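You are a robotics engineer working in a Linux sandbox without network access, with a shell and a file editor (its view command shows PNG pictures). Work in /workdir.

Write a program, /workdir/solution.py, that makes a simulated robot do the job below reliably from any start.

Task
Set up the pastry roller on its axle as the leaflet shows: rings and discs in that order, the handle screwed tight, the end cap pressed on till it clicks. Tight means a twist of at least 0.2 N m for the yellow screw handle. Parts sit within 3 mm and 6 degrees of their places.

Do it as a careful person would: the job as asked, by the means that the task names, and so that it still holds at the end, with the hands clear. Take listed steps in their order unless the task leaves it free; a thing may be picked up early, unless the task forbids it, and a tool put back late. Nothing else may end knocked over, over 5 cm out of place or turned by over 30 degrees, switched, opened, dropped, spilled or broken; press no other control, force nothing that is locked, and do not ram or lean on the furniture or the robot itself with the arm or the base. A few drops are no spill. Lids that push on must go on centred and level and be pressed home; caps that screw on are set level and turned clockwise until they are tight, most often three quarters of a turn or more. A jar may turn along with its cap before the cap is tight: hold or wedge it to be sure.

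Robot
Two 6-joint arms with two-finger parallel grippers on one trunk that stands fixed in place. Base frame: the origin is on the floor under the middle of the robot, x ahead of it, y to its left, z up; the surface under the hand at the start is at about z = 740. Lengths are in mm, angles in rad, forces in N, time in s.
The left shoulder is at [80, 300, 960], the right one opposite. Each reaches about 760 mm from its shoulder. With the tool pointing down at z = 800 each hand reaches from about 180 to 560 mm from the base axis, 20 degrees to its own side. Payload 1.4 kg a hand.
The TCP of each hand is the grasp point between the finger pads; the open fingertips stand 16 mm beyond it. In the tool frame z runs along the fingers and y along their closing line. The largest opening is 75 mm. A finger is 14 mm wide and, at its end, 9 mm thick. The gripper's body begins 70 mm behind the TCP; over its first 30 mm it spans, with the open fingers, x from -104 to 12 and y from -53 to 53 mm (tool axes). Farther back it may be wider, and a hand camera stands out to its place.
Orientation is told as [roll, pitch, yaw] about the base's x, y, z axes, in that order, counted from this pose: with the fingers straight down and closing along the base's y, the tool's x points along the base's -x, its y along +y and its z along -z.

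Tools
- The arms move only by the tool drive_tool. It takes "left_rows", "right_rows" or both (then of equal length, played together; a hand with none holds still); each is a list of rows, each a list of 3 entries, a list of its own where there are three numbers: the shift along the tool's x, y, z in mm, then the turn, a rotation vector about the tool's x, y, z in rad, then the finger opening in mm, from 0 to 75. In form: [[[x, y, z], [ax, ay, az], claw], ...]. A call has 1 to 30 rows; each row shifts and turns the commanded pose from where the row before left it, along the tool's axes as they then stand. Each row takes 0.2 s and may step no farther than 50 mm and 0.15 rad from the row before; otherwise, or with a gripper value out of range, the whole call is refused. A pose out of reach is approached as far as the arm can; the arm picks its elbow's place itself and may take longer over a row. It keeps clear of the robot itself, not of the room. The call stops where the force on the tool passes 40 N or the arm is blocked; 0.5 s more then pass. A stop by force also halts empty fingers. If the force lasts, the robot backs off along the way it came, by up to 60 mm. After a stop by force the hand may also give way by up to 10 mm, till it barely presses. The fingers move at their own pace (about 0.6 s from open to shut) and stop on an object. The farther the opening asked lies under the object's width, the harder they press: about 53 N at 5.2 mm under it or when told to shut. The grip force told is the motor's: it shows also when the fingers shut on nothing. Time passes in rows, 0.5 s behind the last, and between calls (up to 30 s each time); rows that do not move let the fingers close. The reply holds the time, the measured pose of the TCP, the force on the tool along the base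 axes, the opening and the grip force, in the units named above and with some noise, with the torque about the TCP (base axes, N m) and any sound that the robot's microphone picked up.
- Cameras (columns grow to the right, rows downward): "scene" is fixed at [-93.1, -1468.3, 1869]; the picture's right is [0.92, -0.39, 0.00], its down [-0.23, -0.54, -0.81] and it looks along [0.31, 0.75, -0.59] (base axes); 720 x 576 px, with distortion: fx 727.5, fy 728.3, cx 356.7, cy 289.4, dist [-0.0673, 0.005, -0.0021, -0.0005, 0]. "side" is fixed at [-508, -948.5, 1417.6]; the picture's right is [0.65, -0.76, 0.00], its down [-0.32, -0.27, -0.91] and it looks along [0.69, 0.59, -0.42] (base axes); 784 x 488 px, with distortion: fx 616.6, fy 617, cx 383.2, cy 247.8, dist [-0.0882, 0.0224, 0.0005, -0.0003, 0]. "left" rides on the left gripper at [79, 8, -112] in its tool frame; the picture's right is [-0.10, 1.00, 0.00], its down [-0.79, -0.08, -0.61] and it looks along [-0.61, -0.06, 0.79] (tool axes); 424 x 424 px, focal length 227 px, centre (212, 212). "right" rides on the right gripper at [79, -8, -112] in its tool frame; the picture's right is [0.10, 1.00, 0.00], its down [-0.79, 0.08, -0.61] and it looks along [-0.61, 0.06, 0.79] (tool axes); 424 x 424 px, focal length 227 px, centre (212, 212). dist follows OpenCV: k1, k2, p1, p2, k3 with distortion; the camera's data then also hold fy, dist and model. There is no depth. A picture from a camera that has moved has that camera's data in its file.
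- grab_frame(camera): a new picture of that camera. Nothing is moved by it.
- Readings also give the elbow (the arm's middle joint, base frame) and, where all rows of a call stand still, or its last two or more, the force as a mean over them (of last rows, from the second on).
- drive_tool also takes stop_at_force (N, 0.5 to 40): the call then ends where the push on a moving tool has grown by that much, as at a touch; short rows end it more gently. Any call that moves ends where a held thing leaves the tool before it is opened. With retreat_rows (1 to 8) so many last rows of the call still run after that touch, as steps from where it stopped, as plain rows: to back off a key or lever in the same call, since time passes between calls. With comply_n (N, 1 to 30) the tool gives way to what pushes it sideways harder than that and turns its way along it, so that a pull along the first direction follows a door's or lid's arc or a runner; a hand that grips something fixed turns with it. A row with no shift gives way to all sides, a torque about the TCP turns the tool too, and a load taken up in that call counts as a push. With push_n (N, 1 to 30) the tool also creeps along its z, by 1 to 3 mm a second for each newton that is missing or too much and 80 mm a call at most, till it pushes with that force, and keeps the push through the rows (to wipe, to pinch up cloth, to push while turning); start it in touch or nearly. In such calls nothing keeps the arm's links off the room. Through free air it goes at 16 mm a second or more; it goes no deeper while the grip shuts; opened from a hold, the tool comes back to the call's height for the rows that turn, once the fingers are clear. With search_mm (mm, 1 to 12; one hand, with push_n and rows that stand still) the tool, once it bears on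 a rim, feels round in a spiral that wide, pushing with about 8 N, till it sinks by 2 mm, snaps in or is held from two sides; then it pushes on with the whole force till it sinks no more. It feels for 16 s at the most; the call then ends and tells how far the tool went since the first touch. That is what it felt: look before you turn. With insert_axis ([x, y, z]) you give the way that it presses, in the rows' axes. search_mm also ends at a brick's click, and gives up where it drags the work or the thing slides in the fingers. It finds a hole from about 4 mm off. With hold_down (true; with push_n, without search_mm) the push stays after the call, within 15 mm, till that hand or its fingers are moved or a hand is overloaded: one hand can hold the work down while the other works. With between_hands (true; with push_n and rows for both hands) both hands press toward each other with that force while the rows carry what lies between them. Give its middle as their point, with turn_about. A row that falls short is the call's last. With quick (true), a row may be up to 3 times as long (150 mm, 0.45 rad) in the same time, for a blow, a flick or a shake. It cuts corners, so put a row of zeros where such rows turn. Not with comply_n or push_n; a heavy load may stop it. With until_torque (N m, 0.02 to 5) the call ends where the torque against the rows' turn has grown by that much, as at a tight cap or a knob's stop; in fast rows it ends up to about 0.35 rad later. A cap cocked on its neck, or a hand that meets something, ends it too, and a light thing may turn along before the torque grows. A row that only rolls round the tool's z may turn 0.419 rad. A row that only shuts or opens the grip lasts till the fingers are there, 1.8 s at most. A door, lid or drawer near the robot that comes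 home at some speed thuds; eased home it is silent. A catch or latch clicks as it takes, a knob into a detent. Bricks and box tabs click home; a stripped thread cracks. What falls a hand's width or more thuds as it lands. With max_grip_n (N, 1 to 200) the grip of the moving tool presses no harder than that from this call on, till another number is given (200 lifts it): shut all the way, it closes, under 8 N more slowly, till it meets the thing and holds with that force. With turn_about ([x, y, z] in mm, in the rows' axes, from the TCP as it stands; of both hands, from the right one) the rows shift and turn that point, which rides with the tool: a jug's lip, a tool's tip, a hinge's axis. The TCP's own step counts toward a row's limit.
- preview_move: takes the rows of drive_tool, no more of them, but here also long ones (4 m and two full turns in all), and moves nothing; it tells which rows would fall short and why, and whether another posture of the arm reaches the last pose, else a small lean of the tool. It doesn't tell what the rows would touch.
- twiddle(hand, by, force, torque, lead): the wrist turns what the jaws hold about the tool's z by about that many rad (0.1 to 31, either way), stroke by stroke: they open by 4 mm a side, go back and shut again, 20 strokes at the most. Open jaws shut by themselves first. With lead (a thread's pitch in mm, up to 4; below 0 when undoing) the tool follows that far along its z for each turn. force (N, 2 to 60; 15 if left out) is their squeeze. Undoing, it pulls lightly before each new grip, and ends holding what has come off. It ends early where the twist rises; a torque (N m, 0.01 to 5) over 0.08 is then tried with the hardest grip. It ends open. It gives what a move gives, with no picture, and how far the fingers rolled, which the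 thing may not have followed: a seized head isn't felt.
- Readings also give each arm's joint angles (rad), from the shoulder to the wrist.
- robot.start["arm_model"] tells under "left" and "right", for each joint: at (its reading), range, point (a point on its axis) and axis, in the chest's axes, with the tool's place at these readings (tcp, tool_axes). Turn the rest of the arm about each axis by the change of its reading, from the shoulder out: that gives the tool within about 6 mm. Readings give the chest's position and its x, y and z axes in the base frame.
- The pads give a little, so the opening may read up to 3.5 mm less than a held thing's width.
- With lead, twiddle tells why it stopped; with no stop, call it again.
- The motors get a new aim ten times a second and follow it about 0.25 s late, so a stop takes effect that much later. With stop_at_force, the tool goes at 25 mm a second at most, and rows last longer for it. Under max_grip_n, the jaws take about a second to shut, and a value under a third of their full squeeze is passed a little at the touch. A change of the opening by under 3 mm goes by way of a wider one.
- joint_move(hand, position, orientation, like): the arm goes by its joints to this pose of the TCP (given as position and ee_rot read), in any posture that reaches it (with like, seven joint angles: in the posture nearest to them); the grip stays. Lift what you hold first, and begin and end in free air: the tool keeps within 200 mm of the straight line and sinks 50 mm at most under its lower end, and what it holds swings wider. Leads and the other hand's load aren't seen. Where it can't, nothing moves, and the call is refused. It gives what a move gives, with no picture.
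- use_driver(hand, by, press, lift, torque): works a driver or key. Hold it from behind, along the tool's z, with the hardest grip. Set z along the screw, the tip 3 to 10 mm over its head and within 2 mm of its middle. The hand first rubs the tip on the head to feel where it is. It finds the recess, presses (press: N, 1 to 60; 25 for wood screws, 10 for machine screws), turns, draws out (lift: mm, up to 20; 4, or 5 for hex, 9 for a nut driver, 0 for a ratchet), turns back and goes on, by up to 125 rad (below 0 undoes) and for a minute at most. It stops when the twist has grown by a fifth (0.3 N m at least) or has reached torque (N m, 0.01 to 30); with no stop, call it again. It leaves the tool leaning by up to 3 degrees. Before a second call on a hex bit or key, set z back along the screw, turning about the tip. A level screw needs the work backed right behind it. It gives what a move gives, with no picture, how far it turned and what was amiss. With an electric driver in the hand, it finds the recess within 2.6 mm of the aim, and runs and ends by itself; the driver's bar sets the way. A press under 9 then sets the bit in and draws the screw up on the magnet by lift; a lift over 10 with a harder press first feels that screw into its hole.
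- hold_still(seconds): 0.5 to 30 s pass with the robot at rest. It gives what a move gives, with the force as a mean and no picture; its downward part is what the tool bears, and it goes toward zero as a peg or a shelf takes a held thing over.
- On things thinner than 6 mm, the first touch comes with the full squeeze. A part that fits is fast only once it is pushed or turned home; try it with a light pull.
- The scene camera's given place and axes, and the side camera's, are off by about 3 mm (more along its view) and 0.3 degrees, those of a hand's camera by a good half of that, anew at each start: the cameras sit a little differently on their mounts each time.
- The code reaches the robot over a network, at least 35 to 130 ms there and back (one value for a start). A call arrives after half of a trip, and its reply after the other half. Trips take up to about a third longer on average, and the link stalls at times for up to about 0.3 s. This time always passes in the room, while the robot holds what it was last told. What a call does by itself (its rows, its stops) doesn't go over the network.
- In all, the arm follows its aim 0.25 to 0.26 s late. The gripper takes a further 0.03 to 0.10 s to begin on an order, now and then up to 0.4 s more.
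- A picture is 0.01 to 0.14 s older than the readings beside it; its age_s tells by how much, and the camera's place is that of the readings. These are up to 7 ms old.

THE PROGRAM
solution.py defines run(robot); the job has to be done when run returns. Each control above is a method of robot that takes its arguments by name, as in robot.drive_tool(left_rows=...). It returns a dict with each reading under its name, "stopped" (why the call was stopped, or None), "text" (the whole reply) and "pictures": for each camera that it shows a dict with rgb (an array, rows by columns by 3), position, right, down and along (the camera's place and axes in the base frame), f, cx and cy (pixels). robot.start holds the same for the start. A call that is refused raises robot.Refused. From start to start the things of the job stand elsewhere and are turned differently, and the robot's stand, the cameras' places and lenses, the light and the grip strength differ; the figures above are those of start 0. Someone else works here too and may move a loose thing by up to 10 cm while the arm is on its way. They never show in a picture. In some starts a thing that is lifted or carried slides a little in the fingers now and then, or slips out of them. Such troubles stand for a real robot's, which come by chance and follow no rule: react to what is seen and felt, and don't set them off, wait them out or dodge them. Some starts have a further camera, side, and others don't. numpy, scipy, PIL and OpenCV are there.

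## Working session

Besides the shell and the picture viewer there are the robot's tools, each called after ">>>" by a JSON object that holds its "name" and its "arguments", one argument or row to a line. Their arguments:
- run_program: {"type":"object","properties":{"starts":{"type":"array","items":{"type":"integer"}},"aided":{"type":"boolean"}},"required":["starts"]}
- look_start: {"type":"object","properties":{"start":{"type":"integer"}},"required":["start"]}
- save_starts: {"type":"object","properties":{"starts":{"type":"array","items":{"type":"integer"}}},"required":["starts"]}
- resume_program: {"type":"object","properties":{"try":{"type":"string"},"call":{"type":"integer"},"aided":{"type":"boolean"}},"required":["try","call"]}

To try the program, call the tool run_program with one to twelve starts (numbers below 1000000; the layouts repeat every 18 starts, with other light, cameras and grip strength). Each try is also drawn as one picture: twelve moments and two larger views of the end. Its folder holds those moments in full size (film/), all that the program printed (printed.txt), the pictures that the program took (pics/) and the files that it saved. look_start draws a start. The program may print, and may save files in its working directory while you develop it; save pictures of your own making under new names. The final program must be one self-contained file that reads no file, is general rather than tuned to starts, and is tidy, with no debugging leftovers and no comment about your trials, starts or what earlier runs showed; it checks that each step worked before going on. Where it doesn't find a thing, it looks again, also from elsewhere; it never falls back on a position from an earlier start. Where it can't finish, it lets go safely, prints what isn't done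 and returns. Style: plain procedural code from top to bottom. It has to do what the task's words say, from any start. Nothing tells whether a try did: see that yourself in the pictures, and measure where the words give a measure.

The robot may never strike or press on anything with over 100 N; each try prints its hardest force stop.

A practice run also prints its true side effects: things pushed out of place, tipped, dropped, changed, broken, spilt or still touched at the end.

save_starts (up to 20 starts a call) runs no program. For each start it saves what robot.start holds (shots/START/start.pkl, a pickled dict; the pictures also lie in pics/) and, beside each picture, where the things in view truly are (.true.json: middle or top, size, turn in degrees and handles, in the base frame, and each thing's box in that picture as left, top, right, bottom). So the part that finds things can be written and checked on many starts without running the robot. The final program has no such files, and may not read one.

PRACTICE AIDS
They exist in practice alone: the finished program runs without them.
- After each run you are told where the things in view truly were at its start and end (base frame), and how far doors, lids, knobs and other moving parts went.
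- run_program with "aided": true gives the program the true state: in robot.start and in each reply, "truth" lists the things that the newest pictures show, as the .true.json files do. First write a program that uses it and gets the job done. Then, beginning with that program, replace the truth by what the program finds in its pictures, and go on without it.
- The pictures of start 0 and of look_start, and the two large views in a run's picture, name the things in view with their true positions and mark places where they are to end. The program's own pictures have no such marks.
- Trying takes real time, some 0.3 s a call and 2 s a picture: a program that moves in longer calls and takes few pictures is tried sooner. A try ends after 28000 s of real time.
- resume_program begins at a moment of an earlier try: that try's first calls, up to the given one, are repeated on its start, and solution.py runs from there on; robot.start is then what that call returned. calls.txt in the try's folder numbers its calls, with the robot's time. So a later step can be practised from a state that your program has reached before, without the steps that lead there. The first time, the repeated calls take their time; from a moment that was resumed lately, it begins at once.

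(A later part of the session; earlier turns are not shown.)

```bash
cd /workdir; cat src/f_handling.py
```

```text
# ---------------------------------------------------------------- picking up

PAD = np.array([0.0, 0.0, 5.0])
GRIP_HEIGHT = {"white": 5, "disc": 5, "orange": 9, "green": 9, "blue": 9, "handle": 36, "cap": 8}
GRIP_WIDTH = {"white": 56, "disc": 52, "orange": 48, "green": 48, "blue": 48, "handle": 24, "cap": 28}
TILTS = np.radians([-20, -15, -10, 0, 10, 20, 25, 30, 35, 40, 45, 50, 55, 60])


def swing_to(axis, start=UP):
    """The least rotation that takes the start direction to this axis."""
    cross = np.cross(start, axis)
    return rotation(cross / np.sinc(np.arctan2(norm(cross), start @ axis) / np.pi))


def open_for(kind):
    return min(75, GRIP_WIDTH[kind] + 20)


def grasp_pose(part, yaw, tilt):
    """The tool pose that takes a part across its axis, with the fingertips just clear of the ground."""
    axis = part["R"][:, 2]
    R = swing_to(axis) @ attitude(yaw, tilt)
    tips = (np.array([[x, y, 16] for x in (-6, 7) for y in (-0.5, 0.5)]) * [1, GRIP_WIDTH[part["kind"]] + 6, 1] - PAD)
    tips = part["p"] + tips @ np.swapaxes(R, -1, -2)
    lowest = part["p"][2] - RADIUS[part["kind"]] * norm(axis[:2])
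    # Fingertips that reach under a white ring would pinch the disc that it is put on.
    ground = np.maximum(ground_at(tips), lowest - (3 if part["kind"] == "white" else 8 if part.get("level", True) else 1))
    height = np.maximum(GRIP_HEIGHT[part["kind"]], (ground + 1.5 - tips[..., 2]).max(-1) / axis[2])
    return part["p"] + height[..., None] * axis - R @ PAD, R


def way_out(R):
    """The side from which the hand comes to a part: from above, or along the fingers where they lean back."""
    return np.where(R[..., 2, :1] > 0, -R[..., 2], UP)


def in_tool(part, p, R):
    return {"kind": part["kind"], "p": (part["p"] - p) @ R, "R": R.T @ part["R"]}


def in_base(hand):
    (p, R), held = tool_pose(hand), arms[hand]["held"]
    return {"kind": held["kind"], "p": p + R @ held["p"], "R": R @ held["R"]}


def carry_pose(held, place, yaw):
    """The tool pose, heading along yaw, that has the held part upright at this place."""
    level = attitude(0.0, np.arctan2(-held["R"][0, 2], -held["R"][2, 2]))
    R = about(2, yaw) @ swing_to(UP, level @ held["R"][:, 2]) @ level
    return place - R @ held["p"], R


def next_seat():
    """Where the next part of the roller belongs."""
    return world["axle"]["p"] + (AXLE_SEAT + sum(HEIGHT[part["kind"]] for part in world["stack"])) * UP


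def entry_of(kind):
    """Where a part's underside first meets what it goes onto."""
    return next_seat() if kind == "cap" else world["axle"]["p"] + AXLE_TIP * UP


def best_carry(hand, held, places, skip=None):
    """The heading from which the held part is best brought to all these places: (merit, yaw)."""
    turns = np.radians(np.arange(-80, 81, 10))
    yaws, room = outward(hand, places[0]) + turns, 15
    for place in places:
        q = inverse(hand, *carry_pose(held, place, yaws), arms[hand]["errors"])
        room = np.minimum(room, clearance(hand, q, GRIP_WIDTH[held["kind"]] + 8, None, skip))
    merit = np.where(room > -2, 0.5 * room - 4 * turns ** 2 - overstretch(q) / 2, -99)
    return merit.max(), yaws[np.argmax(merit)]


def widest_stroke(hand, held):
    """The widest clockwise stroke of the handle, in whole sixths of a turn: (merit, first heading, last heading)."""
    yaws, room = outward(hand, next_seat()) + np.radians(np.arange(-100, 101, 5)), 99
    for place in (entry_of("handle") + 22 * UP, entry_of("handle") - 13 * UP):
        q = inverse(hand, *carry_pose(held, place, yaws), arms[hand]["errors"])
        room = np.minimum(room, clearance(hand, q, open_for("handle"), slack=0.1))
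    for steps in (24, 12):
        starts = [k for k in range(steps, len(yaws)) if room[k - steps:k + 1].min() > 2]
        if starts:
            first = starts[len(starts) // 2]
            return steps - 20 + min(len(starts), 3), yaws[first], yaws[first - steps]
    return -99, None, None


def onto_axle(hand, held):
    """How well, and from which heading, the held part can be put on the axle; the merit is -99 if not at all."""
    kind = held["kind"]
    if kind == "handle":
        return widest_stroke(hand, held)[:2]
    return best_carry(hand, held, [entry_of(kind) + 22 * UP, entry_of(kind) - (7 if kind == "cap" else 14) * UP])


def grasp_options(hand, part, skip=None):
    """Ways for a hand to take a part, best first: (merit, yaw, tilt).

    A disc is taken between two lobes. The handle is best taken on its flats, but the fingers can turn it there.
    """
    kind, ahead = part["kind"], outward(hand, part["p"])
    own = swing_to(part["R"][:, 2]).T @ part["R"]
    square = np.arctan2(own[1, 0], own[0, 0]) + (kind == "disc") * np.pi / 12 - ahead
    step = np.pi / 6 if kind == "disc" else np.pi / 18
    turns = wrap(square, step) * (kind in SYMMETRY) + step * np.arange(-10, 11)
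    askew = abs(wrap(turns - square, np.pi / 3)) * (kind == "handle")
    usable = (abs(turns) < 1.8) & (askew < 0.4)
    turn, askew, tilt = np.array([[*pair, tilt] for pair in zip(turns[usable], askew[usable]) for tilt in TILTS]).T
    p, R = grasp_pose(part, ahead + turn, tilt)
    postures = inverse(hand, p + np.multiply.outer([0, 20, 45], way_out(R)), np.array([R] * 3), arms[hand]["errors"])
    room = clearance(hand, postures, open_for(kind), None, skip or part).min(0)
    bite = (HEIGHT[kind] - 3.5 * (kind == "disc") - (p + R @ PAD - part["p"]) @ part["R"][:, 2]
            + 11 * np.cos(tilt) + 7 * np.sin(tilt))
    merit = np.minimum(room, 10) - 3 * turn ** 2 + np.minimum(bite, 9) - 12 * abs(tilt - 0.55) - 25 * askew
    merit -= overstretch(postures[0]) + 2 * np.maximum(3 - room, 0)
    for place, failed_yaw, failed_tilt in arms[hand]["failed grasps"]:
        merit -= 15 * (norm(place - part["p"]) < 10) * (np.hypot(ahead + turn - failed_yaw, tilt - failed_tilt) < 0.3)
    return sorted(zip(merit[room > -1], (ahead + turn)[room > -1], tilt[room > -1]), reverse=True)


def plan_direct(hand, part, skip=None):
    """The best grasp with which this hand can also put the part on the axle: (merit, yaw, tilt) or None."""
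    kind, plans = part["kind"], {}
    for merit, yaw, tilt in grasp_options(hand, part, skip):
        if tilt not in plans:
            held = in_tool(part, *grasp_pose(part, yaw, tilt))
            plans[tilt] = (merit + onto_axle(hand, held)[0], yaw, tilt)
    return max((plan for plan in plans.values() if plan[0] > -50), default=None)


def free_places(kind, skip=None):
    """Empty pegs, or for the handle and the cap empty cells between them."""
    board = world["board"]
    cells = np.array([[x, y, 0] for x in (-1, 1) for y in (-1, 1)]) * PEG_PITCH / 2 + BOARD_TOP * UP
    return [place for place in (pegs() if kind in ORDER else board["p"] + cells @ board["R"].T)
            if all(norm((other["p"] - place)[:2]) > RADIUS[kind] + RADIUS[other["kind"]] + 8
                   for other in world["parts"] if other is not skip)]


def at_its_turn(kind, judge):
    """What judge gives once the roller has grown up to the turn of this kind of part."""
    stack = world["stack"]
    for earlier in world["wanted"][:world["wanted"].index(kind)]:
        world["stack"] = world["stack"] + [new_thing(earlier, next_seat())]
    verdict = judge()
    world["stack"] = stack
    return verdict


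def ease_from(part, place):
    """How well a part could be taken from this place straight to the axle; -99 if not at all."""
    moved = new_thing(part["kind"], place)
    plans = at_its_turn(part["kind"], lambda: [plan_direct(hand, moved, part) for hand in SIDE])
    return max((plan[0] for plan in plans if plan), default=-99)


def will_be_shut_in(part):
    """Whether the growing roller is going to leave hardly any way to grasp a part."""
    def ways():
        return sum(len(grasp_options(hand, part)) for hand in SIDE)

    return at_its_turn(part["kind"], ways) < min(4, ways())


def readiness(hand):
    """The merit of using a hand that is calibrated, or already at work."""
    return 8 * bool(arms[hand]["sightings"]) + 2 * (hand == world["at work"])


def plan_relay(part):
    """How to bring a part to a place on the board from where it can go on the axle: (hand, yaw, tilt, place)."""
    onward = [(ease_from(part, place), place) for place in free_places(part["kind"], part)]
    best = (-50, None)
    for hand in SIDE:
        tried = set()
        for merit, yaw, tilt in grasp_options(hand, part):
            if tilt not in tried:
                tried.add(tilt)
                held = in_tool(part, *grasp_pose(part, yaw, tilt))
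                for further, place in onward:
                    total = merit + further + best_carry(hand, held, [place, place + 30 * UP], part)[0]
                    total += readiness(hand)
                    if total > best[0]:
                        best = (total, (hand, yaw, tilt, place))
    return best[1]


def plan(part):
    """The hand and grasp for a part and, where it cannot go straight on the axle, a place to set it down first."""
    direct = [(found[0] + readiness(hand), hand, *found[1:]) for hand in SIDE if (found := plan_direct(hand, part))]
    return (*max(direct)[1:], None) if direct else plan_relay(part)


def make_room(robot, hand):
    """Get the other arm out of this one's way."""
    other = "left" if hand == "right" else "right"
    if world["at work"] != hand and not park(robot, other):
        raise Unfinished(f"the {other} arm cannot be moved out of the way")
    world["at work"] = hand


def ready(robot, hand):
    """Make an arm fit for work."""
    make_room(robot, hand)
    if not arms[hand]["sightings"]:
        calibrate(robot, hand)


def go_to(robot, hand, p, R):
    return travel(robot, hand, inverse(hand, p, R, arms[hand]["errors"]))


def forget(part):
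    world["parts"] = [other for other in world["parts"] if other is not part]


def draw_back(robot, hand):
    """Take the empty hand up or back, whichever has more room."""
    arm, (p, R) = arms[hand], tool_pose(hand)
    ways = np.array([45 * UP, 30 * UP - 30 * R[:, 2], -55 * R[:, 2]])
    room = clearance(hand, inverse(hand, p + ways, np.array([R] * 3), arm["errors"]), arm["claw"], slack=0.0)
    if room.max() > -99:
        glide(robot, hand, p + ways[np.argmax(room)], R)


def let_go(robot, hand):
    arm = arms[hand]
    relax(robot, hand)
    set_claw(robot, hand, open_for(arm["held"]["kind"]) if arm["held"] else 75)
    arm["held"] = None
    draw_back(robot, hand)


def gripping(hand):
    """Whether the fingers stand as wide as the part that they should hold."""
    arm = arms[hand]
    return bool(arm["held"]) and abs(arm["width"] - GRIP_WIDTH[arm["held"]["kind"]] + 3) < 9


def check_hold(hand, view):
    """Whether the part is still in the fingers; notes how it now sits there.

    The farther a fit has the part slide or tip, the better it must match the picture to be believed.
    """
    if not gripping(hand):
        return False
    held, view = arms[hand]["held"], from_the_tool(hand, view)
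    best = fit_closely(view, held, [0.7, 0.5, 0.7, 0.01, 0.01, 0.05], (), (2, 2))
    merit = best["score"]
    kept = merit  #D
    shifts = [(0, 0, 0), (-4, 2, 0), (4, -2, 0), (3, 5, 0), (-3, -5, 0), (0, 0, 0.25), (0, 0, -0.25)]
    for enough, shifts in ((0.9, shifts), (0.75, 2 * np.array(shifts[1:] + [(4, 2, 0), (-4, -2, 0)]))):
        for x, z, lean in shifts if best["score"] < enough else []:
            for turn in (0, SYMMETRY[held["kind"]] / 2) if held["kind"] in SYMMETRY else (0,):
                guess = nudged({**held, "R": held["R"] @ about(2, turn)}, np.array([x, 0, z, 0, lean, 0]))
                slid = fit_closely(view, guess, [3, 0.7, 3, 0.02, 0.06, 0.1], (), (5, 3, 2, 2))
                doubt = 0.05 + 0.008 * norm(slid["p"] - held["p"]) + 0.5 * norm((slid["R"] - held["R"])[:, 2])
                if slid["score"] - doubt > merit:
                    best, merit = slid, slid["score"] - doubt
    say("  hold", held["p"], best["p"] - held["p"], best["R"][:, 2] - held["R"][:, 2], "%.2f %.2f" % (kept, best["score"]), arms[hand]["width"])  #D
    arms[hand]["held"] = best
    return True


def confirm(robot, hand, part):
    """Look at a part from close by and bring the list of parts up to date. True if it lies as it was seen."""
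    view = photograph(robot, hand)
    take_bearing(hand, view)
    seen = examine(view, part, fixtures() + [other for other in world["parts"] if other is not part])
    say("  seen", part["kind"], seen["p"], seen["p"] - part["p"], seen["R"][:, 2], "%.2f" % seen["score"], seen["level"], seen["dbg"])  #D
    same = norm(seen["p"] - part["p"]) < 10 and norm(seen["R"][:, 2] - part["R"][:, 2]) < 0.15
    forget(part)
    if seen["score"] > 0.55:
        part.update(seen, score=1.2)
        world["parts"].append(part)
    update_parts(view)
    return same and seen["score"] > 0.55


def pick(robot, hand, part, yaw, tilt):
    """Take a part. False if it is no longer as it was seen, or the fingers did not get it."""
    arm, kind, before = arms[hand], part["kind"], part["R"]
    p, R = grasp_pose(part, yaw, tilt)
    arm["claw"], out = open_for(kind), way_out(R)
    if not (go_to(robot, hand, p + 45 * out, R) and confirm(robot, hand, part)):
        return False
    if kind in SYMMETRY:
        yaw += wrap(rotation_vector(part["R"] @ before.T)[2], SYMMETRY[kind])
    p, R = grasp_pose(part, yaw, tilt)
    if clearance(hand, inverse(hand, p, R, arm["errors"])[None], arm["claw"], None, part, slack=0.02) < -4:
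        say("  no room")  #D
        return False
    glide(robot, hand, p + (HEIGHT[kind] / 4 + 14) * out, R)
    glide(robot, hand, p + 2 * out, R, step=6)
    if not settle(robot, hand, p, R, across=1.5):
        glide(robot, hand, p + 45 * out, R)
        return False
    set_claw(robot, hand, 0)
    held = arm["held"] = in_tool(part, *tool_pose(hand))
    held["p"][1] = -HEIGHT[kind] / 2 * held["R"][1, 2]
    if kind == "handle":
        held["R"] = held["R"] @ about(2, -wrap(np.arctan2(held["R"][1, 0], held["R"][1, 1]), np.pi / 3))
    forget(part)
    say("  grip", arm["width"], tool_pose(hand)[0] - p)  #D
    if gripping(hand):
        glide(robot, hand, p + 14 * UP, R, step=5, push=0)
        glide(robot, hand, p + 40 * out, R)
    return check_hold(hand, photograph(robot, hand))


def line_up(robot, hand, place, yaw):
    """Bring the held part to just over a place. Gives the tool pose that has it at that place, or None."""
    arm = arms[hand]
    if not go_to(robot, hand, *carry_pose(arm["held"], place + 22 * UP, yaw)):
        return None
    for gap in (10, 4):
        view = photograph(robot, hand)
        if not check_hold(hand, view):
            return None
        if gap == 10:
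            take_bearing(hand, view)
        p, R = carry_pose(arm["held"], place, yaw)
        glide(robot, hand, p + gap * UP, R, step=6)
    settle(robot, hand, p + 4 * UP, R)
    return (p, R) if gripping(hand) else None


def stir(robot, hand, p, R, radii, push):
    """Feel round in widening circles, bearing down lightly, until the held part sinks in."""
    rest = tool_pose(hand)[0][2]
    for radius in radii:
        places = np.r_[p[:2], rest] + np.vstack([circle(radius, 0, 12), np.zeros((1, 3))])
        trace(robot, hand, places, np.array([R] * len(places)), push=push)
        say("  stir", radius, tool_pose(hand)[0] - p, arms[hand]["force"])  #D
        if tool_pose(hand)[0][2] < rest - 3:
            return True
    return False


def sink(robot, hand, p, R, radii):
    """Lower the held part to this pose over a rim that it may catch on."""
    glide(robot, hand, p, R, step=3, push=0)
    say("  sink", tool_pose(hand)[0] - p, arms[hand]["force"])  #D
    return tool_pose(hand)[0][2] < p[2] + 4 or stir(robot, hand, p, R, radii, 4)


def set_down(robot, hand, place):
    """Put the held part on a peg or on the board. False if it cannot be brought there."""
    arm = arms[hand]
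    kind = arm["held"]["kind"]
    merit, yaw = best_carry(hand, arm["held"], [place, place + 30 * UP])
    pose = line_up(robot, hand, place + 8 * UP, yaw) if merit > -50 else None
    if pose is None:
        return False
    p, R = pose
    fingertips = p[2] + 16 * R[2, 2] - 7 * abs(R[2, 0])
    sink(robot, hand, p - min(7.5, fingertips - TABLE_Z - BOARD_TOP - 1) * UP, R, (2, 4))
    world["parts"].append({**new_thing(kind, place), "score": 0.6, "level": True})
    world["moved"].add(kind)
    let_go(robot, hand)
    return True


def put_aside(robot, hand):
    """Free the hand: set what it holds down on the board, or just open it if the part is gone."""
    arm = arms[hand]
    if gripping(hand):
        for place in sorted(free_places(arm["held"]["kind"]), key=lambda place: norm(place - tool_pose(hand)[0])):
            if not gripping(hand) or set_down(robot, hand, place):
                break
    if arm["held"] and not gripping(hand):
        world["last seen"][arm["held"]["kind"]] = np.r_[tool_pose(hand)[0][:2], TABLE_Z]
        let_go(robot, hand)


# ---------------------------------------------------------------- parts that are missing or out of reach

def is_missing(kind):
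    return sum(part["kind"] == kind for part in world["parts"]) < world["wanted"].count(kind)


def look_over(robot, place):
    """Look at a place on the table with whichever hand can, and list the parts there."""
    for hand in sorted(SIDE, key=lambda hand: hand != world["at work"]):
        if len(viewpoints(hand, place, 240, 430)):
            ready(robot, hand)
            arms[hand]["claw"] = 75
            view = look_at(robot, hand, place, 240, 430)
            if view:
                return update_parts(view)


def hints(robot, kind):
    """Places where the fixed cameras show something like this part that is not yet accounted for."""
    park(robot, world["at work"])
    found = []
    for camera in world["fixed cameras"]:
        view = develop(robot.grab_frame(camera=camera)["pictures"][camera], camera)
        found += spot(view, kind, TABLE_Z + BOARD_TOP, fixtures())[:4]
    return [p for _, p in sorted(found, key=lambda hint: -hint[0])
            if all(norm((part["p"] - p)[:2]) > 30 for part in world["parts"])]


def search(robot, kind):
    """Look for a part: where it was last, where the fixed cameras suggest, then all round the board."""
    def visit(places):
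        for place in places:
            if is_missing(kind):
                say(" SEARCH", kind, place)  #D
                look_over(robot, place)

    visit([world["last seen"].pop(kind)] if kind in world["last seen"] else [])
    visit(hints(robot, kind) if is_missing(kind) else [])
    around = np.vstack([np.zeros(3), circle(200, 0, 6), circle(340, 0, 8)]) + world["board"]["p"]
    visit(around[in_workspace(around)])
    if not any(part["kind"] == kind for part in world["parts"]):
        raise Unfinished(f"the {NAMES[kind]} is not to be found")


def slides_freely(part, pull):
    """Whether a part can slide this far over the table without meeting anything."""
    way = part["p"] + np.linspace(0.2, 1, 9)[:, None] * pull
    room = [beyond_board(way), outside(abs(from_stand(way)[:, :2]) - PLATE[:2]), before_leaflet(way),
            on_map(world["from clutter"], way) * on_map(world["bare"], way)]
    room += [norm((way - other["p"])[:, :2]) - RADIUS[other["kind"]] for other in world["parts"] if other is not part]
    return np.min(room) > RADIUS[part["kind"]] + 3


def hooked(part, R):
    """The TCP's place when a corner of the shut fingertips rests in a ring's hole."""
    return part["p"] + max(HEIGHT[part["kind"]] - 6, 4) * UP - R @ FINGERTIP[0]


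def plan_drag(part):
    """How a fingertip can draw a ring to where it can be gripped: (hand, tool axes, pull) or None."""
    pulls = [pull for length in (30, 50, 75, 100) for pull in circle(length, 0, 20) if slides_freely(part, pull)]
    gains = [max([-99] + [option[0] for hand in SIDE for option in grasp_options(hand, moved, part)[:1]])
             for moved in (new_thing(part["kind"], part["p"] + pull) for pull in pulls)]
    turn, tilt, roll = (grid.ravel() for grid in np.meshgrid(np.arange(-1.2, 1.3, 0.15), np.arange(0.3, 1.1, 0.08),
                                                             np.arange(-0.6, 0.7, 0.15)))
    best = (-30, None)
    for hand in SIDE:
        R = attitude(outward(hand, part["p"]) + turn, tilt) @ about(2, roll)

        def room(shift, axes):
            q = inverse(hand, hooked(part, axes) + shift, axes, arms[hand]["errors"])
            return clearance(hand, q, 0, None, part, slack=0.03)

        R = R[np.minimum(room(0 * UP, R), room(45 * UP, R)) > 0]
        for gain, pull in zip(gains, pulls) if len(R) else []:
            least = np.min([room(shift, R) for shift in (0 * UP, pull / 2, pull, pull + 30 * UP)], 0)
            merit = np.where(least > 0, gain + np.minimum(least, 12) - 10 * abs(R[:, 2, 1]) - norm(pull) / 25, -99)
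            if merit.max() > best[0]:
                best = (merit.max(), (hand, R[np.argmax(merit)], pull))
                world['dbg'] = (gain, least[np.argmax(merit)])  #D
    return best[1]


def drag(robot, part):
    """Draw a ring that no hand can grip to a better place, with a fingertip in its hole."""
    way = plan_drag(part) if part["kind"] != "handle" else None
    if way is None:
        raise Unfinished(f"the {NAMES[part['kind']]} lies out of reach")
    hand, R, pull = way
    world["last seen"][part["kind"]] = part["p"]
    say("DRAG", hand, part["p"], pull, R[:, 2], R[2, 1])  #D
    if hand != world["at work"]:
        return ready(robot, hand)
    arms[hand]["claw"] = 60
    if not (go_to(robot, hand, hooked(part, R) + 45 * UP, R) and confirm(robot, hand, part)):
        return
    set_claw(robot, hand, 0, force=10)
    p = hooked(part, R)
    glide(robot, hand, p + 12 * UP, R)
    settle(robot, hand, p + 12 * UP, R, across=1.5, upright=3)
    glide(robot, hand, p, R, step=4, push=3)
    say("  hooked", tool_pose(hand)[0] - p, arms[hand]["force"])  #D
    glide(robot, hand, p + pull, R, step=4, push=3)
    say("  drawn", tool_pose(hand)[0] - p - pull, arms[hand]["force"])  #D
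    glide(robot, hand, p + pull + 40 * UP, R, step=8)
    part["p"] = world["last seen"][part["kind"]] = part["p"] + pull
    set_claw(robot, hand, 60)
    confirm(robot, hand, part)


def take(robot, part, way):
    """Take the next step of a plan for a part. True if the hand then holds it, ready for the axle."""
    hand, yaw, tilt, place = way
    origin = world["last seen"][part["kind"]] = part["p"]
    say("PLAN", part["kind"], part["p"], way)  #D
    if hand != world["at work"]:
        ready(robot, hand)
        return False
    if not pick(robot, hand, part, yaw, tilt):
        arms[hand]["failed grasps"].append((origin, yaw, tilt))
    elif place is None:
        return True
    else:
        set_down(robot, hand, place)
    put_aside(robot, hand)
    return False


def fetch(robot, kind):
    """Get a part of this kind into a hand that can put it on the axle; gives that hand."""
    for _ in range(12):
        if is_missing(kind):
            search(robot, kind)
        options = [(plan(part), part) for part in world["parts"] if part["kind"] == kind]
        way, part = min(options, key=lambda option: 2 if option[0] is None else option[0][3] is not None)
        if way is None:
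            drag(robot, part)
        elif take(robot, part, way):
            return way[0]
    raise Unfinished(f"the {NAMES[kind]} cannot be picked up")


def rescue_parts(robot):
    """Move to the board any part that the growing roller would put out of reach."""
    for _ in range(4):
        options = [(way, part) for part in world["parts"] if will_be_shut_in(part) and (way := plan_relay(part))]
        if not options:
            return
        take(robot, options[0][1], options[0][0])


# ---------------------------------------------------------------- putting parts on

def slide_on(robot, hand, p, R):
    """Thread the held ring or disc on the axle and take it down as far as the hand has room. True once it is on."""
    tip, seat = entry_of(arms[hand]["held"]["kind"]), next_seat()
    if not sink(robot, hand, p - 8 * UP, R, (2, 4, 6)):
        return False
    if not sink(robot, hand, p - min(24, tip[2] - seat[2] - 1) * UP, R, (1.5, 2.5, 3.5)):
        return check_hold(hand, photograph(robot, hand)) and in_base(hand)["p"][2] < tip[2] - 11
    fingertips = p[2] + 16 * R[2, 2] - 7 * abs(R[2, 0])
    deepest = min(min(fingertips, tip[2]) - seat[2] - 2, ((tip - p) @ R[:, 2] + 58) / -R[2, 2])
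    if deepest > 26:
        glide(robot, hand, p - deepest * UP, R, step=8, push=0, stop_at_force=20)
    say("  down", deepest, tool_pose(hand)[0] - p, arms[hand]["force"])  #D
    return True
```

```bash
cd /workdir; cat src/a_geometry.py src/a_zdev.py src/b_motion.py
```

```text
"""Set up the pastry roller: rings and discs on the axle, handle screwed tight, end cap clicked on.

Lengths are in mm and angles in rad, in the robot's base frame.
"""
from contextlib import suppress

import cv2
import numpy as np
from scipy.optimize import least_squares

TABLE_Z = 740.0
ORDER = ["white", "disc", "orange", "disc", "green", "disc", "blue", "disc", "white"]
NAMES = {"white": "white guide ring", "disc": "fluted disc", "orange": "orange ring", "green": "green ring",
         "blue": "blue ring", "handle": "screw handle", "cap": "end cap"}
HEIGHT = {"white": 10, "disc": 10, "orange": 18, "green": 18, "blue": 18, "handle": 64, "cap": 17.5}
RADIUS = {"white": 28, "disc": 26.5, "orange": 24, "green": 24, "blue": 24, "handle": 17, "cap": 14}
BOARD_HALF, BOARD_TOP, PEG_PITCH, PEG_SEAT = 122.0, 8.0, 86.0, 16.0
AXLE_SEAT, AXLE_TIP, SPIGOT = 74.0, 201.0, 7.0
TIGHT = 0.35  # N m: the twist that the handle must bear, with a margin over the 0.2 asked for
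LEAFLET_LEAN = 0.57
PLATE = np.array([35.5, 45.5, 6.5])  # half depth, half width and height of the plate under the axle

UP = np.array([0.0, 0.0, 1.0])
DOWN = np.diag([-1.0, 1.0, -1.0])
SIDE = {"left": 1, "right": -1}

arms = {}
world = {}


class Unfinished(Exception):
    """The job cannot be taken any further."""


# ---------------------------------------------------------------- geometry

def norm(v):
    return np.sqrt((v * v).sum(-1))


def wrap(angle, period=2 * np.pi):
    return (angle + period / 2) % period - period / 2


def rotation(vector):
    return cv2.Rodrigues(np.asarray(vector, float))[0]


def rotation_vector(R):
    skew = (R[..., [2, 0, 1], [1, 2, 0]] - R[..., [1, 2, 0], [2, 0, 1]]) / 2
    angle = np.arctan2(norm(skew), (np.trace(R, axis1=-2, axis2=-1) - 1) / 2)
    return skew / np.sinc(angle / np.pi)[..., None]


def about(axis, angle):
    """Rotation matrices about base axis 0, 1 or 2."""
    i, j = (axis + 1) % 3, (axis + 2) % 3
    R = np.zeros(np.shape(angle) + (3, 3))
    R[..., axis, axis] = 1
    R[..., i, i] = R[..., j, j] = np.cos(angle)
    R[..., j, i] = np.sin(angle)
    R[..., i, j] = -np.sin(angle)
    return R


def turned(R, v):
    return np.einsum("...ij,...j->...i", R, v)


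def attitude(yaw, tilt):
    """Tool axes with a level closing line and the fingers leaning by tilt toward the heading yaw."""
    return about(2, yaw) @ about(1, -tilt) @ DOWN


def yaw_and_tilt(R):
    yaw = np.arctan2(-R[0, 1], R[1, 1])
    return yaw, np.arctan2(R[0, 2] * np.cos(yaw) + R[1, 2] * np.sin(yaw), -R[2, 2])


def heading(yaw):
    return np.stack([np.cos(yaw), np.sin(yaw), 0 * yaw], -1)


def circle(radius, z, count=36):
    return radius * heading(np.arange(count) * 2 * np.pi / count) + z * UP


def drum(radius, low, high, count=36):
    return np.vstack([circle(radius, low, count), circle(radius, high, count)])


def slab(half, low, high):
    return np.array([[x, y, z] for x in (-half, half) for y in (-half, half) for z in (low, high)], float)


# ---------------------------------------------------------------- arm model

JOINT_LOW = np.array([-2.583, -1.536, 0.035, -1.536, 0.035, -2.059])
JOINT_HIGH = np.array([3.019, 2.059, 3.054, 1.536, 3.107, 2.059])
UPPER_ARM, FOREARM, FOREARM_ANGLE = 264.0, np.hypot(245, 60), np.arctan2(245, 60)
WRIST_DROP, WRIST_TO_TCP = 74.0, np.array([44.0, 0.0, 166.3])

# What sets an arm's true pose apart from its readings, and how large each term is apt to be.
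OFFSETS, SHIFT, LEAN, LENGTHS = slice(0, 6), slice(6, 9), slice(9, 11), slice(11, 13)
SAG, TOOL, MOUNT, PLAY = slice(13, 17), slice(17, 20), slice(20, 23), 23
ERROR_SPREAD = np.r_[0.02, 0.03, 0.03, 0.08, 0.04, 0.04, 20, 8, 8, 0.01, 0.02, 2, 2,
                     [0.005] * 4, [0.8] * 3, [0.003] * 3, 0.0007]
USUAL_PLAY = 0.0024
AS_READ = np.zeros(len(ERROR_SPREAD))


def arm_base(hand, errors):
    return np.array([60.0, 300.0 * SIDE[hand], 960.0]) + errors[SHIFT], rotation([*errors[LEAN], 0])


def link_pitches(q):
    fore = q[..., 1] + q[..., 2] - np.pi / 2
    return q[..., 1], fore + FOREARM_ANGLE, fore + q[..., 3] - np.pi / 2


def joint_errors(q, errors):
    upper, fore, wrist = np.sin(link_pitches(q))
    sag, zero = errors[SAG], 0 * upper
    return errors[OFFSETS] + np.stack([zero, sag[0] * upper + sag[1] * fore, sag[2] * fore,
                                       sag[3] * wrist, zero, zero], -1)


def forward(hand, q, errors):
    """TCP, tool axes and the arm's corner points (elbow, wrist, wrist centre, wrist motor)."""
    side = SIDE[hand]
    q = q + joint_errors(q, errors)
    base, lean = arm_base(hand, errors)
    plane = lean @ about(2, -side * q[..., 0])
    upper, fore, last = (plane @ about(1, pitch) for pitch in link_pitches(q))
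    elbow = base + 20 * plane[..., 0] + (UPPER_ARM + errors[LENGTHS][0]) * upper[..., 2]
    wrist = elbow + (FOREARM + errors[LENGTHS][1]) * fore[..., 2]
    centre = wrist - WRIST_DROP * last[..., 2]
    R = last @ about(0, side * (q[..., 4] - np.pi / 2)) @ about(2, side * q[..., 5]) @ DOWN
    return centre + R @ (WRIST_TO_TCP + errors[TOOL]), R, (elbow, wrist, centre, centre + 62 * last[..., 0])


def inverse(hand, p, R, errors):
    """Joint readings that bring the TCP to this pose; the arm is straight where that is out of reach."""
    side = SIDE[hand]
    base, lean = arm_base(hand, errors)
    centre = (p - R @ (WRIST_TO_TCP + errors[TOOL]) - base) @ lean
    swing = np.arctan2(centre[..., 1], centre[..., 0])
    M = about(2, -swing) @ lean.T @ R @ DOWN
    pitch = np.arctan2(M[..., 0, 2], M[..., 2, 2])
    out = norm(centre[..., :2]) - 20 + WRIST_DROP * np.sin(pitch)
    up = centre[..., 2] + WRIST_DROP * np.cos(pitch)
    a, b = np.array([UPPER_ARM, FOREARM]) + errors[LENGTHS]
    bend = np.arccos(np.clip((out ** 2 + up ** 2 - a * a - b * b) / (2 * a * b), -1, 0.999))
    shoulder = np.arctan2(out, up) - np.arctan2(b * np.sin(bend), a + b * np.cos(bend))
    q = np.stack([-side * swing, shoulder, np.pi / 2 + bend - FOREARM_ANGLE,
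                  np.pi / 2 + pitch - shoulder - bend + FOREARM_ANGLE,
                  np.pi / 2 - side * np.arcsin(np.clip(M[..., 1, 2], -1, 1)),
                  side * np.arctan2(M[..., 1, 0], M[..., 1, 1])], -1)
    return q - joint_errors(q - joint_errors(q, errors), errors)


def link_angles(q, play, errors):
    """The first joint's link trails its motor by some play, on the side it last moved from."""
    return q - np.multiply.outer(play, np.eye(6)[0]) * (USUAL_PLAY + errors[PLAY])


def tool_pose(hand):
    arm = arms[hand]
    return forward(hand, link_angles(arm["q"], arm["play"], arm["errors"]), arm["errors"])[:2]


def camera_pose(hand, q, play, errors):
    p, R, _ = forward(hand, link_angles(q, play, errors), errors)
    place, axes = arms[hand]["camera"]
    R = R @ rotation(errors[MOUNT])
    return p + R @ place, R @ axes


np.set_printoptions(suppress=True, linewidth=220, precision=2)  #D
SAY = [None]  #D
def say(*a):  #D
    if SAY[0]: print(*a, file=SAY[0], flush=True)  #D

# ---------------------------------------------------------------- moving

FRICTION_LAG = np.array([3.4, 11, 7, 6, 6.5, 6]) / 1000
STIFFNESS = np.array([80, 90, 80, 40, 12, 12]) * 1000.0


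def meet_arm(start, hand):
    """Set up an arm's state from the first readings."""
    roll, pitch, yaw = start[hand + "_ee_rot"]
    R, picture = about(2, yaw) @ about(1, pitch) @ about(0, roll) @ DOWN, start["pictures"][hand]
    q = np.delete(start[hand + "_joint angles"], 2)
    mount = (picture["position"] - np.array(start[hand + "_position"])) @ R, R.T @ axes_of(picture)
    arms[hand] = {"q": q, "aim": q, "lag": np.zeros(6), "bias": np.zeros(6), "play": 0.0, "errors": AS_READ,
                  "claw": 75.0, "width": start[hand + "_width"], "held": None, "sightings": [],
                  "failed grasps": [], "told": mount, "camera": mount}


def note(hand, reply, path=None):
    """Take in the readings after a move that went along this path of joint angles."""
    arm, q = arms[hand], np.delete(reply[hand + "_joint angles"], 2)
    swings = [q[0]] if path is None else path[:, 0] + np.linspace(1, 0, len(path), False)[::-1] * (q[0] - path[-1, 0])
    for step in np.diff([arm["q"][0], *swings]):
        arm["play"] = np.clip(arm["play"] + step / USUAL_PLAY, -1, 1)
    arm.update(q=q, width=reply[hand + "_width"], force=np.array(reply[hand + "_wrist_force"]),
               torque=np.array(reply[hand + "_ft_torque"]))
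    world["heard"] += reply["text"].partition("heard:")[2].partition("\n")[0]


def lead(hand, path, push):
    """Aims for these joint angles that lead by the joints' friction, and by what presses the hand down with push."""
    arm, aims = arms[hand], []
    for step, q in zip(np.diff([arm["q"], *path], axis=0), path):
        arm["lag"] = arm["lag"] + (np.sign(step) * FRICTION_LAG - arm["lag"]) * (1 - np.exp(-abs(step) / 0.0015))
        heights = forward(hand, q + 0.001 * np.eye(7, 6), AS_READ)[0][:, 2] * 1000
        aims.append(q + arm["bias"] + arm["lag"] - push * (heights[:6] - heights[6]) / STIFFNESS)
    p, R, _ = forward(hand, np.array([arm["aim"], aims[0]]), AS_READ)
    extra = int(max(norm(p[1] - p[0]) / 40, norm(rotation_vector(R[0].T @ R[1])) / 0.135))
    return np.vstack([np.linspace(arm["aim"], aims[0], extra + 1, endpoint=False), aims])


def drive(robot, hand, aims, path=None, **options):
    """Send the arm through these aims, of which the first is its present one. True unless it was stopped."""
    arm = arms[hand]
    p, R, _ = forward(hand, np.array(aims), AS_READ)
    rows = [[((p[i + 1] - p[i]) @ R[i]).tolist(), rotation_vector(R[i].T @ R[i + 1]).tolist(), float(arm["claw"])]
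            for i in range(len(aims) - 1)]
    reply = robot.drive_tool(**{hand + "_rows": rows}, **options)
    note(hand, reply, None if reply["stopped"] else path)
    arm["aim"], fell_short = aims[-1], "out of reach" in reply["text"]
    if reply["stopped"] or fell_short:
        arm.update(aim=arm["q"], lag=np.zeros(6), bias=np.zeros(6))
    if fell_short:
        with suppress(robot.Refused):  # an absolute move makes the robot's aim known again
            robot.joint_move(hand=hand, position=list(reply[hand + "_position"]),
                             orientation=list(reply[hand + "_ee_rot"]), like=list(reply[hand + "_joint angles"]))
    return not reply["stopped"]


def follow(robot, hand, path, push=None, **options):
    """Drive through these joint angles, one row each. True unless the arm was stopped.

    A push tells that the hand is in touch with something. In free air the arm's sag is learnt from where it ends.
    """
    arm = arms[hand]
    for first in range(0, len(path), 26):
        stretch = path[first:first + 26]
        if not drive(robot, hand, lead(hand, stretch, push or 0), stretch, **options):
            return False
    if push is None:
        miss = path[-1] - arm["q"]
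        arm["bias"] = arm["bias"] + 0.6 * miss / max(1, abs(miss).max() / 0.02)
    return True


def eased(hand, first, last):
    """Joint angles from one posture to another, starting and ending gently."""
    p, R, _ = forward(hand, np.linspace(first, last, 9), AS_READ)
    turn = max(norm(rotation_vector(R[i].T @ R[i + 1])) for i in range(8))
    count = int(8 * max(norm(np.diff(p, axis=0)).max() / 26, turn / 0.075)) + 2
    return first + (last - first) * (0.5 - 0.5 * np.cos(np.arange(1, count + 1) * np.pi / count))[:, None]


def trace(robot, hand, places, axes, **options):
    """Move the TCP through these poses, one row each."""
    arm = arms[hand]
    path = inverse(hand, places, axes, arm["errors"])
    play, link = arm["play"], link_angles(arm["q"], arm["play"], arm["errors"])[0]
    for q in path:
        play, link = np.clip(play + (q[0] - link) / 0.0006, -1, 1), q[0]
        q[0] += play * (USUAL_PLAY + arm["errors"][PLAY])
    return follow(robot, hand, path, **options)


def glide(robot, hand, p, R, step=12.0, **options):
    """Move the TCP in a straight line."""
    p0, R0 = tool_pose(hand)
    turn = rotation_vector(R @ R0.T)
    count = int(max(norm(p - p0) / step, norm(turn) / 0.06)) + 1
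    shares = np.arange(1, count + 1) / count
    axes = np.array([rotation(share * turn) @ R0 for share in shares])
    return trace(robot, hand, p0 + shares[:, None] * (p - p0), axes, **options)


def settle(robot, hand, p, R, across=1.0, upright=1.2):
    """Correct for the joints' friction until the TCP rests at this pose. False if it stays clearly short of it."""
    for _ in range(8):
        miss = tool_pose(hand)[0] - p
        say("   settle", miss)  #D
        if norm(miss[:2]) < across and abs(miss[2]) < upright:
            break
        glide(robot, hand, p, R)
    return norm(tool_pose(hand)[0] - p) < 4.5


def relax(robot, hand):
    """Stop pressing: bring the aim back to where the hand is."""
    follow(robot, hand, np.array([arms[hand]["q"]] * 2), push=0)


def set_claw(robot, hand, opening, force=200):
    arms[hand]["claw"] = opening
    drive(robot, hand, [arms[hand]["aim"]] * 3, max_grip_n=force)


# ---------------------------------------------------------------- keeping clear

SHELF = np.array([[-70, -425, 790], [162, 425, 860]])
MAST = np.array([-46, 0])


def hand_balls(hand, opening):
    """The gripper and its camera as balls (x, y, z, radius) in the tool frame; the first 16 are the fingertips."""
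    rows = [(11.5, -2.5, 2.5, 9, 2), (4, -9, 2, 10, 3), (-5, -20, 1, 13, 3), (-18, -38, 1, 17, 4),
            (-33, -60, 0.5, 21, 5), (-48, -84, 0, 25, 6), (-64, -93, 0, 26, 6)]
    balls = [[x, side * (opening + thick) / 2, z, thick / 2 + 0.5]
             for z, low, high, thick, count in rows for x in np.linspace(low, high, count) for side in (-1, 1)]
    balls += [[x, y, -87, 18] for x in np.linspace(-88, -4, 4) for y in np.linspace(-38, 38, 4)]
    balls += [[-44, 0, z, 33] for z in (-120, -150)] + [[x, 8 * SIDE[hand], -112, 11] for x in (15, 40)]
    return np.array(balls + [[79, 8 * SIDE[hand], -112, 20]], float)


def arm_balls(hand, q, opening, held=None):
    """Centres and radii of balls that cover the hand, what it holds, the wrist and the forearm."""
    p, R, (elbow, wrist, centre, motor) = forward(hand, q, arms[hand]["errors"])
    balls = hand_balls(hand, opening)
    if held:
        rim = RADIUS[held["kind"]] - 8
        points = held["p"] + drum(rim, 6, max(6, HEIGHT[held["kind"]] - 6), 6) @ held["R"].T
        balls = np.vstack([balls, np.c_[points, np.full(len(points), 8)]])
    across = 14 * heading(np.pi / 2 - SIDE[hand] * q[..., 0])
    links = [wrist + share * (elbow - wrist) + side * across for share in (0, 0.13, 0.27, 0.45) for side in (-1, 1)]
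    links += [centre, motor, (centre + wrist) / 2, wrist + 0.65 * (elbow - wrist)]
    centres = np.concatenate([p[..., None, :] + balls[:, :3] @ np.swapaxes(R, -1, -2), np.stack(links, -2)], -2)
    return centres, np.r_[balls[:, 3], [35] * 8, [38] * 4]


def posts(skip=None):
    """What stands on the table as upright cylinders: x, y, radius, top."""
    found = [[*part["p"][:2], RADIUS[part["kind"]], part["p"][2] + HEIGHT[part["kind"]] + 25 * norm(part["R"][:2, 2])]
             for part in world["parts"] + world["stack"] if part is not skip]
    found += [[*peg[:2], 12, peg[2] + 7] for peg in pegs()]
    if "axle" in world:
        x, y, z = world["axle"]["p"]
        found += [[x, y, 26, z + 45], [x, y, 17, z + AXLE_SEAT], [x, y, 6, z + AXLE_TIP]]
    else:
        found += [[*world["board"]["p"][:2], 400, TABLE_Z + AXLE_TIP]]
    return np.array(found)


def outside(excess):
    return norm(np.maximum(excess, 0)) + np.minimum(excess.max(-1), 0)


def clearance(hand, q, opening, held=None, skip=None, floor=TABLE_Z, slack=0.05):
    """Least room between the arm in these postures and all else; far below zero where a joint is near its limit."""
    reachable = ((q > JOINT_LOW + slack) & (q < JOINT_HIGH - slack)).all(-1) & (q[..., 2] > 0.4 + slack)
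    result = np.full(reachable.shape, -99.0)
    q = q[reachable]
    centres, radii = arm_balls(hand, q, opening, held)
    height = centres[..., 2]
    fingertips = np.arange(len(radii)) < 16
    room = height - floor + 20 * fingertips * (floor == TABLE_Z)
    room = np.minimum(room, np.hypot(on_map(world["from clutter"], centres), np.maximum(height - TABLE_Z - 45, 0))
                      + 99 * fingertips)
    as_read = centres + (forward(hand, q, AS_READ)[0] - forward(hand, q, arms[hand]["errors"])[0])[:, None]
    for points in (centres, as_read):
        room = np.minimum(room, outside(np.maximum(SHELF[0] - points, points - SHELF[1])) - 7)
    room = np.minimum(room, norm(centres[..., :2] - MAST) - 90)
    on_board = abs((centres - world["board"]["p"]) @ world["board"]["R"]) - [BOARD_HALF, BOARD_HALF, BOARD_TOP]
    room = np.minimum(room, outside(on_board) + 10 * (on_board[..., :2].max(-1) < 0) * fingertips)
    room = np.minimum(room, np.maximum(before_leaflet(centres), height - TABLE_Z - 270))
    if "axle" in world:
        room = np.minimum(room, outside(abs(from_stand(centres)) - PLATE - 1))
    room = np.minimum(room, norm(abs(centres[..., :2]) - [60, 300]) - 66 + np.maximum(height - 1010, 0))
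    for x, y, radius, top in posts(skip):
        aside, above = np.hypot(centres[..., 0] - x, centres[..., 1] - y) - radius, height - top
        room = np.minimum(room, np.hypot(np.maximum(aside, 0), np.maximum(above, 0)))
    other = "left" if hand == "right" else "right"
    if other != world["at work"]:  # else it is parked before this arm moves
        for point in forward(other, arms[other]["q"], AS_READ)[2]:
            room = np.minimum(room, norm(centres - point) - 110)
    result[reachable] = (room - radii).min(-1)
    return result


def overstretch(q):
    """A penalty for postures in which the arm is so straight that it sags."""
    return 30 * np.maximum(0.9 - q[..., 2], 0)


def usual_margin(hand):
    return 22 if len(arms[hand]["sightings"]) > 2 else 50


def find_way(hand, goal, margin):
    """The shortest way to a posture, by up to two detours, that keeps this margin: a list of legs, or None."""
    arm = arms[hand]

    def room(q, slack=-1.0):
        return clearance(hand, q, max(arm["width"], arm["claw"]), arm["held"], floor=TABLE_Z + 1, slack=slack)

    def length(first, last):
        return norm((last - first) * [450, 400, 350, 150, 120, 80])

    def passable(first, last):
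        way = np.linspace(first, last, int(length(first, last) / min(14, margin)) + 2)
        needed = np.min([0 * way[:, 0] + margin] + [free - 3 + 0.12 * length(q, way) for q, free in ends], 0)
        return (room(way) >= needed).all()

    def detours(q):
        p, R, _ = forward(hand, q, arm["errors"])
        shifts = np.array([[-back, aside, up] for up in (0, 40, 90, 160, 240) for back in (0, 50, 110, 180, 260)
                           for aside in (0, -70, 70)])[1:] @ about(2, -SIDE[hand] * q[0]).T
        options = inverse(hand, p + shifts, np.array([R] * len(shifts)), arm["errors"])
        return [q] + [option for option in options[room(options, 0.0) > margin] if passable(q, option)]

    ends = [(q, room(q[None])[0]) for q in (arm["q"], goal)]
    if passable(arm["q"], goal):
        return [(arm["q"], goal)]
    arrivals = detours(goal)
    ways = [[arm["q"], a, b, goal] for a in detours(arm["q"]) for b in arrivals]
    for way in sorted(ways, key=lambda way: sum(map(length, way, way[1:])))[:400]:
        if passable(way[1], way[2]):
            return [(first, last) for first, last in zip(way, way[1:]) if first is not last]
    return None


def travel(robot, hand, goal):
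    """Go to a posture, keeping clear of everything. False if there is no way or the move was stopped."""
    for margin in usual_margin(hand) * np.array([1, 0.55, 0.25]):
        legs = find_way(hand, goal, margin)
        if legs:
            say("  travel", hand, len(legs), margin, forward(hand, goal, arms[hand]["errors"])[0])  #D
            path = np.vstack([eased(hand, *leg) for leg in legs] + [goal] * 3)
            return follow(robot, hand, path) and abs(arms[hand]["q"] - goal).max() < 0.15
    say("  NO WAY", hand, arms[hand]["q"], goal, forward(hand, goal, arms[hand]["errors"])[0])  #D
    return False


def park(robot, hand):
    """Swing an arm out to its own side, clear of the work and of the fixed cameras' view."""
    yaw = 0.8 * SIDE[hand]
    p = np.array([60, 300 * SIDE[hand], 1070]) + 220 * heading(np.float64(yaw))
    return travel(robot, hand, inverse(hand, p, attitude(yaw, 0.35), AS_READ))
```

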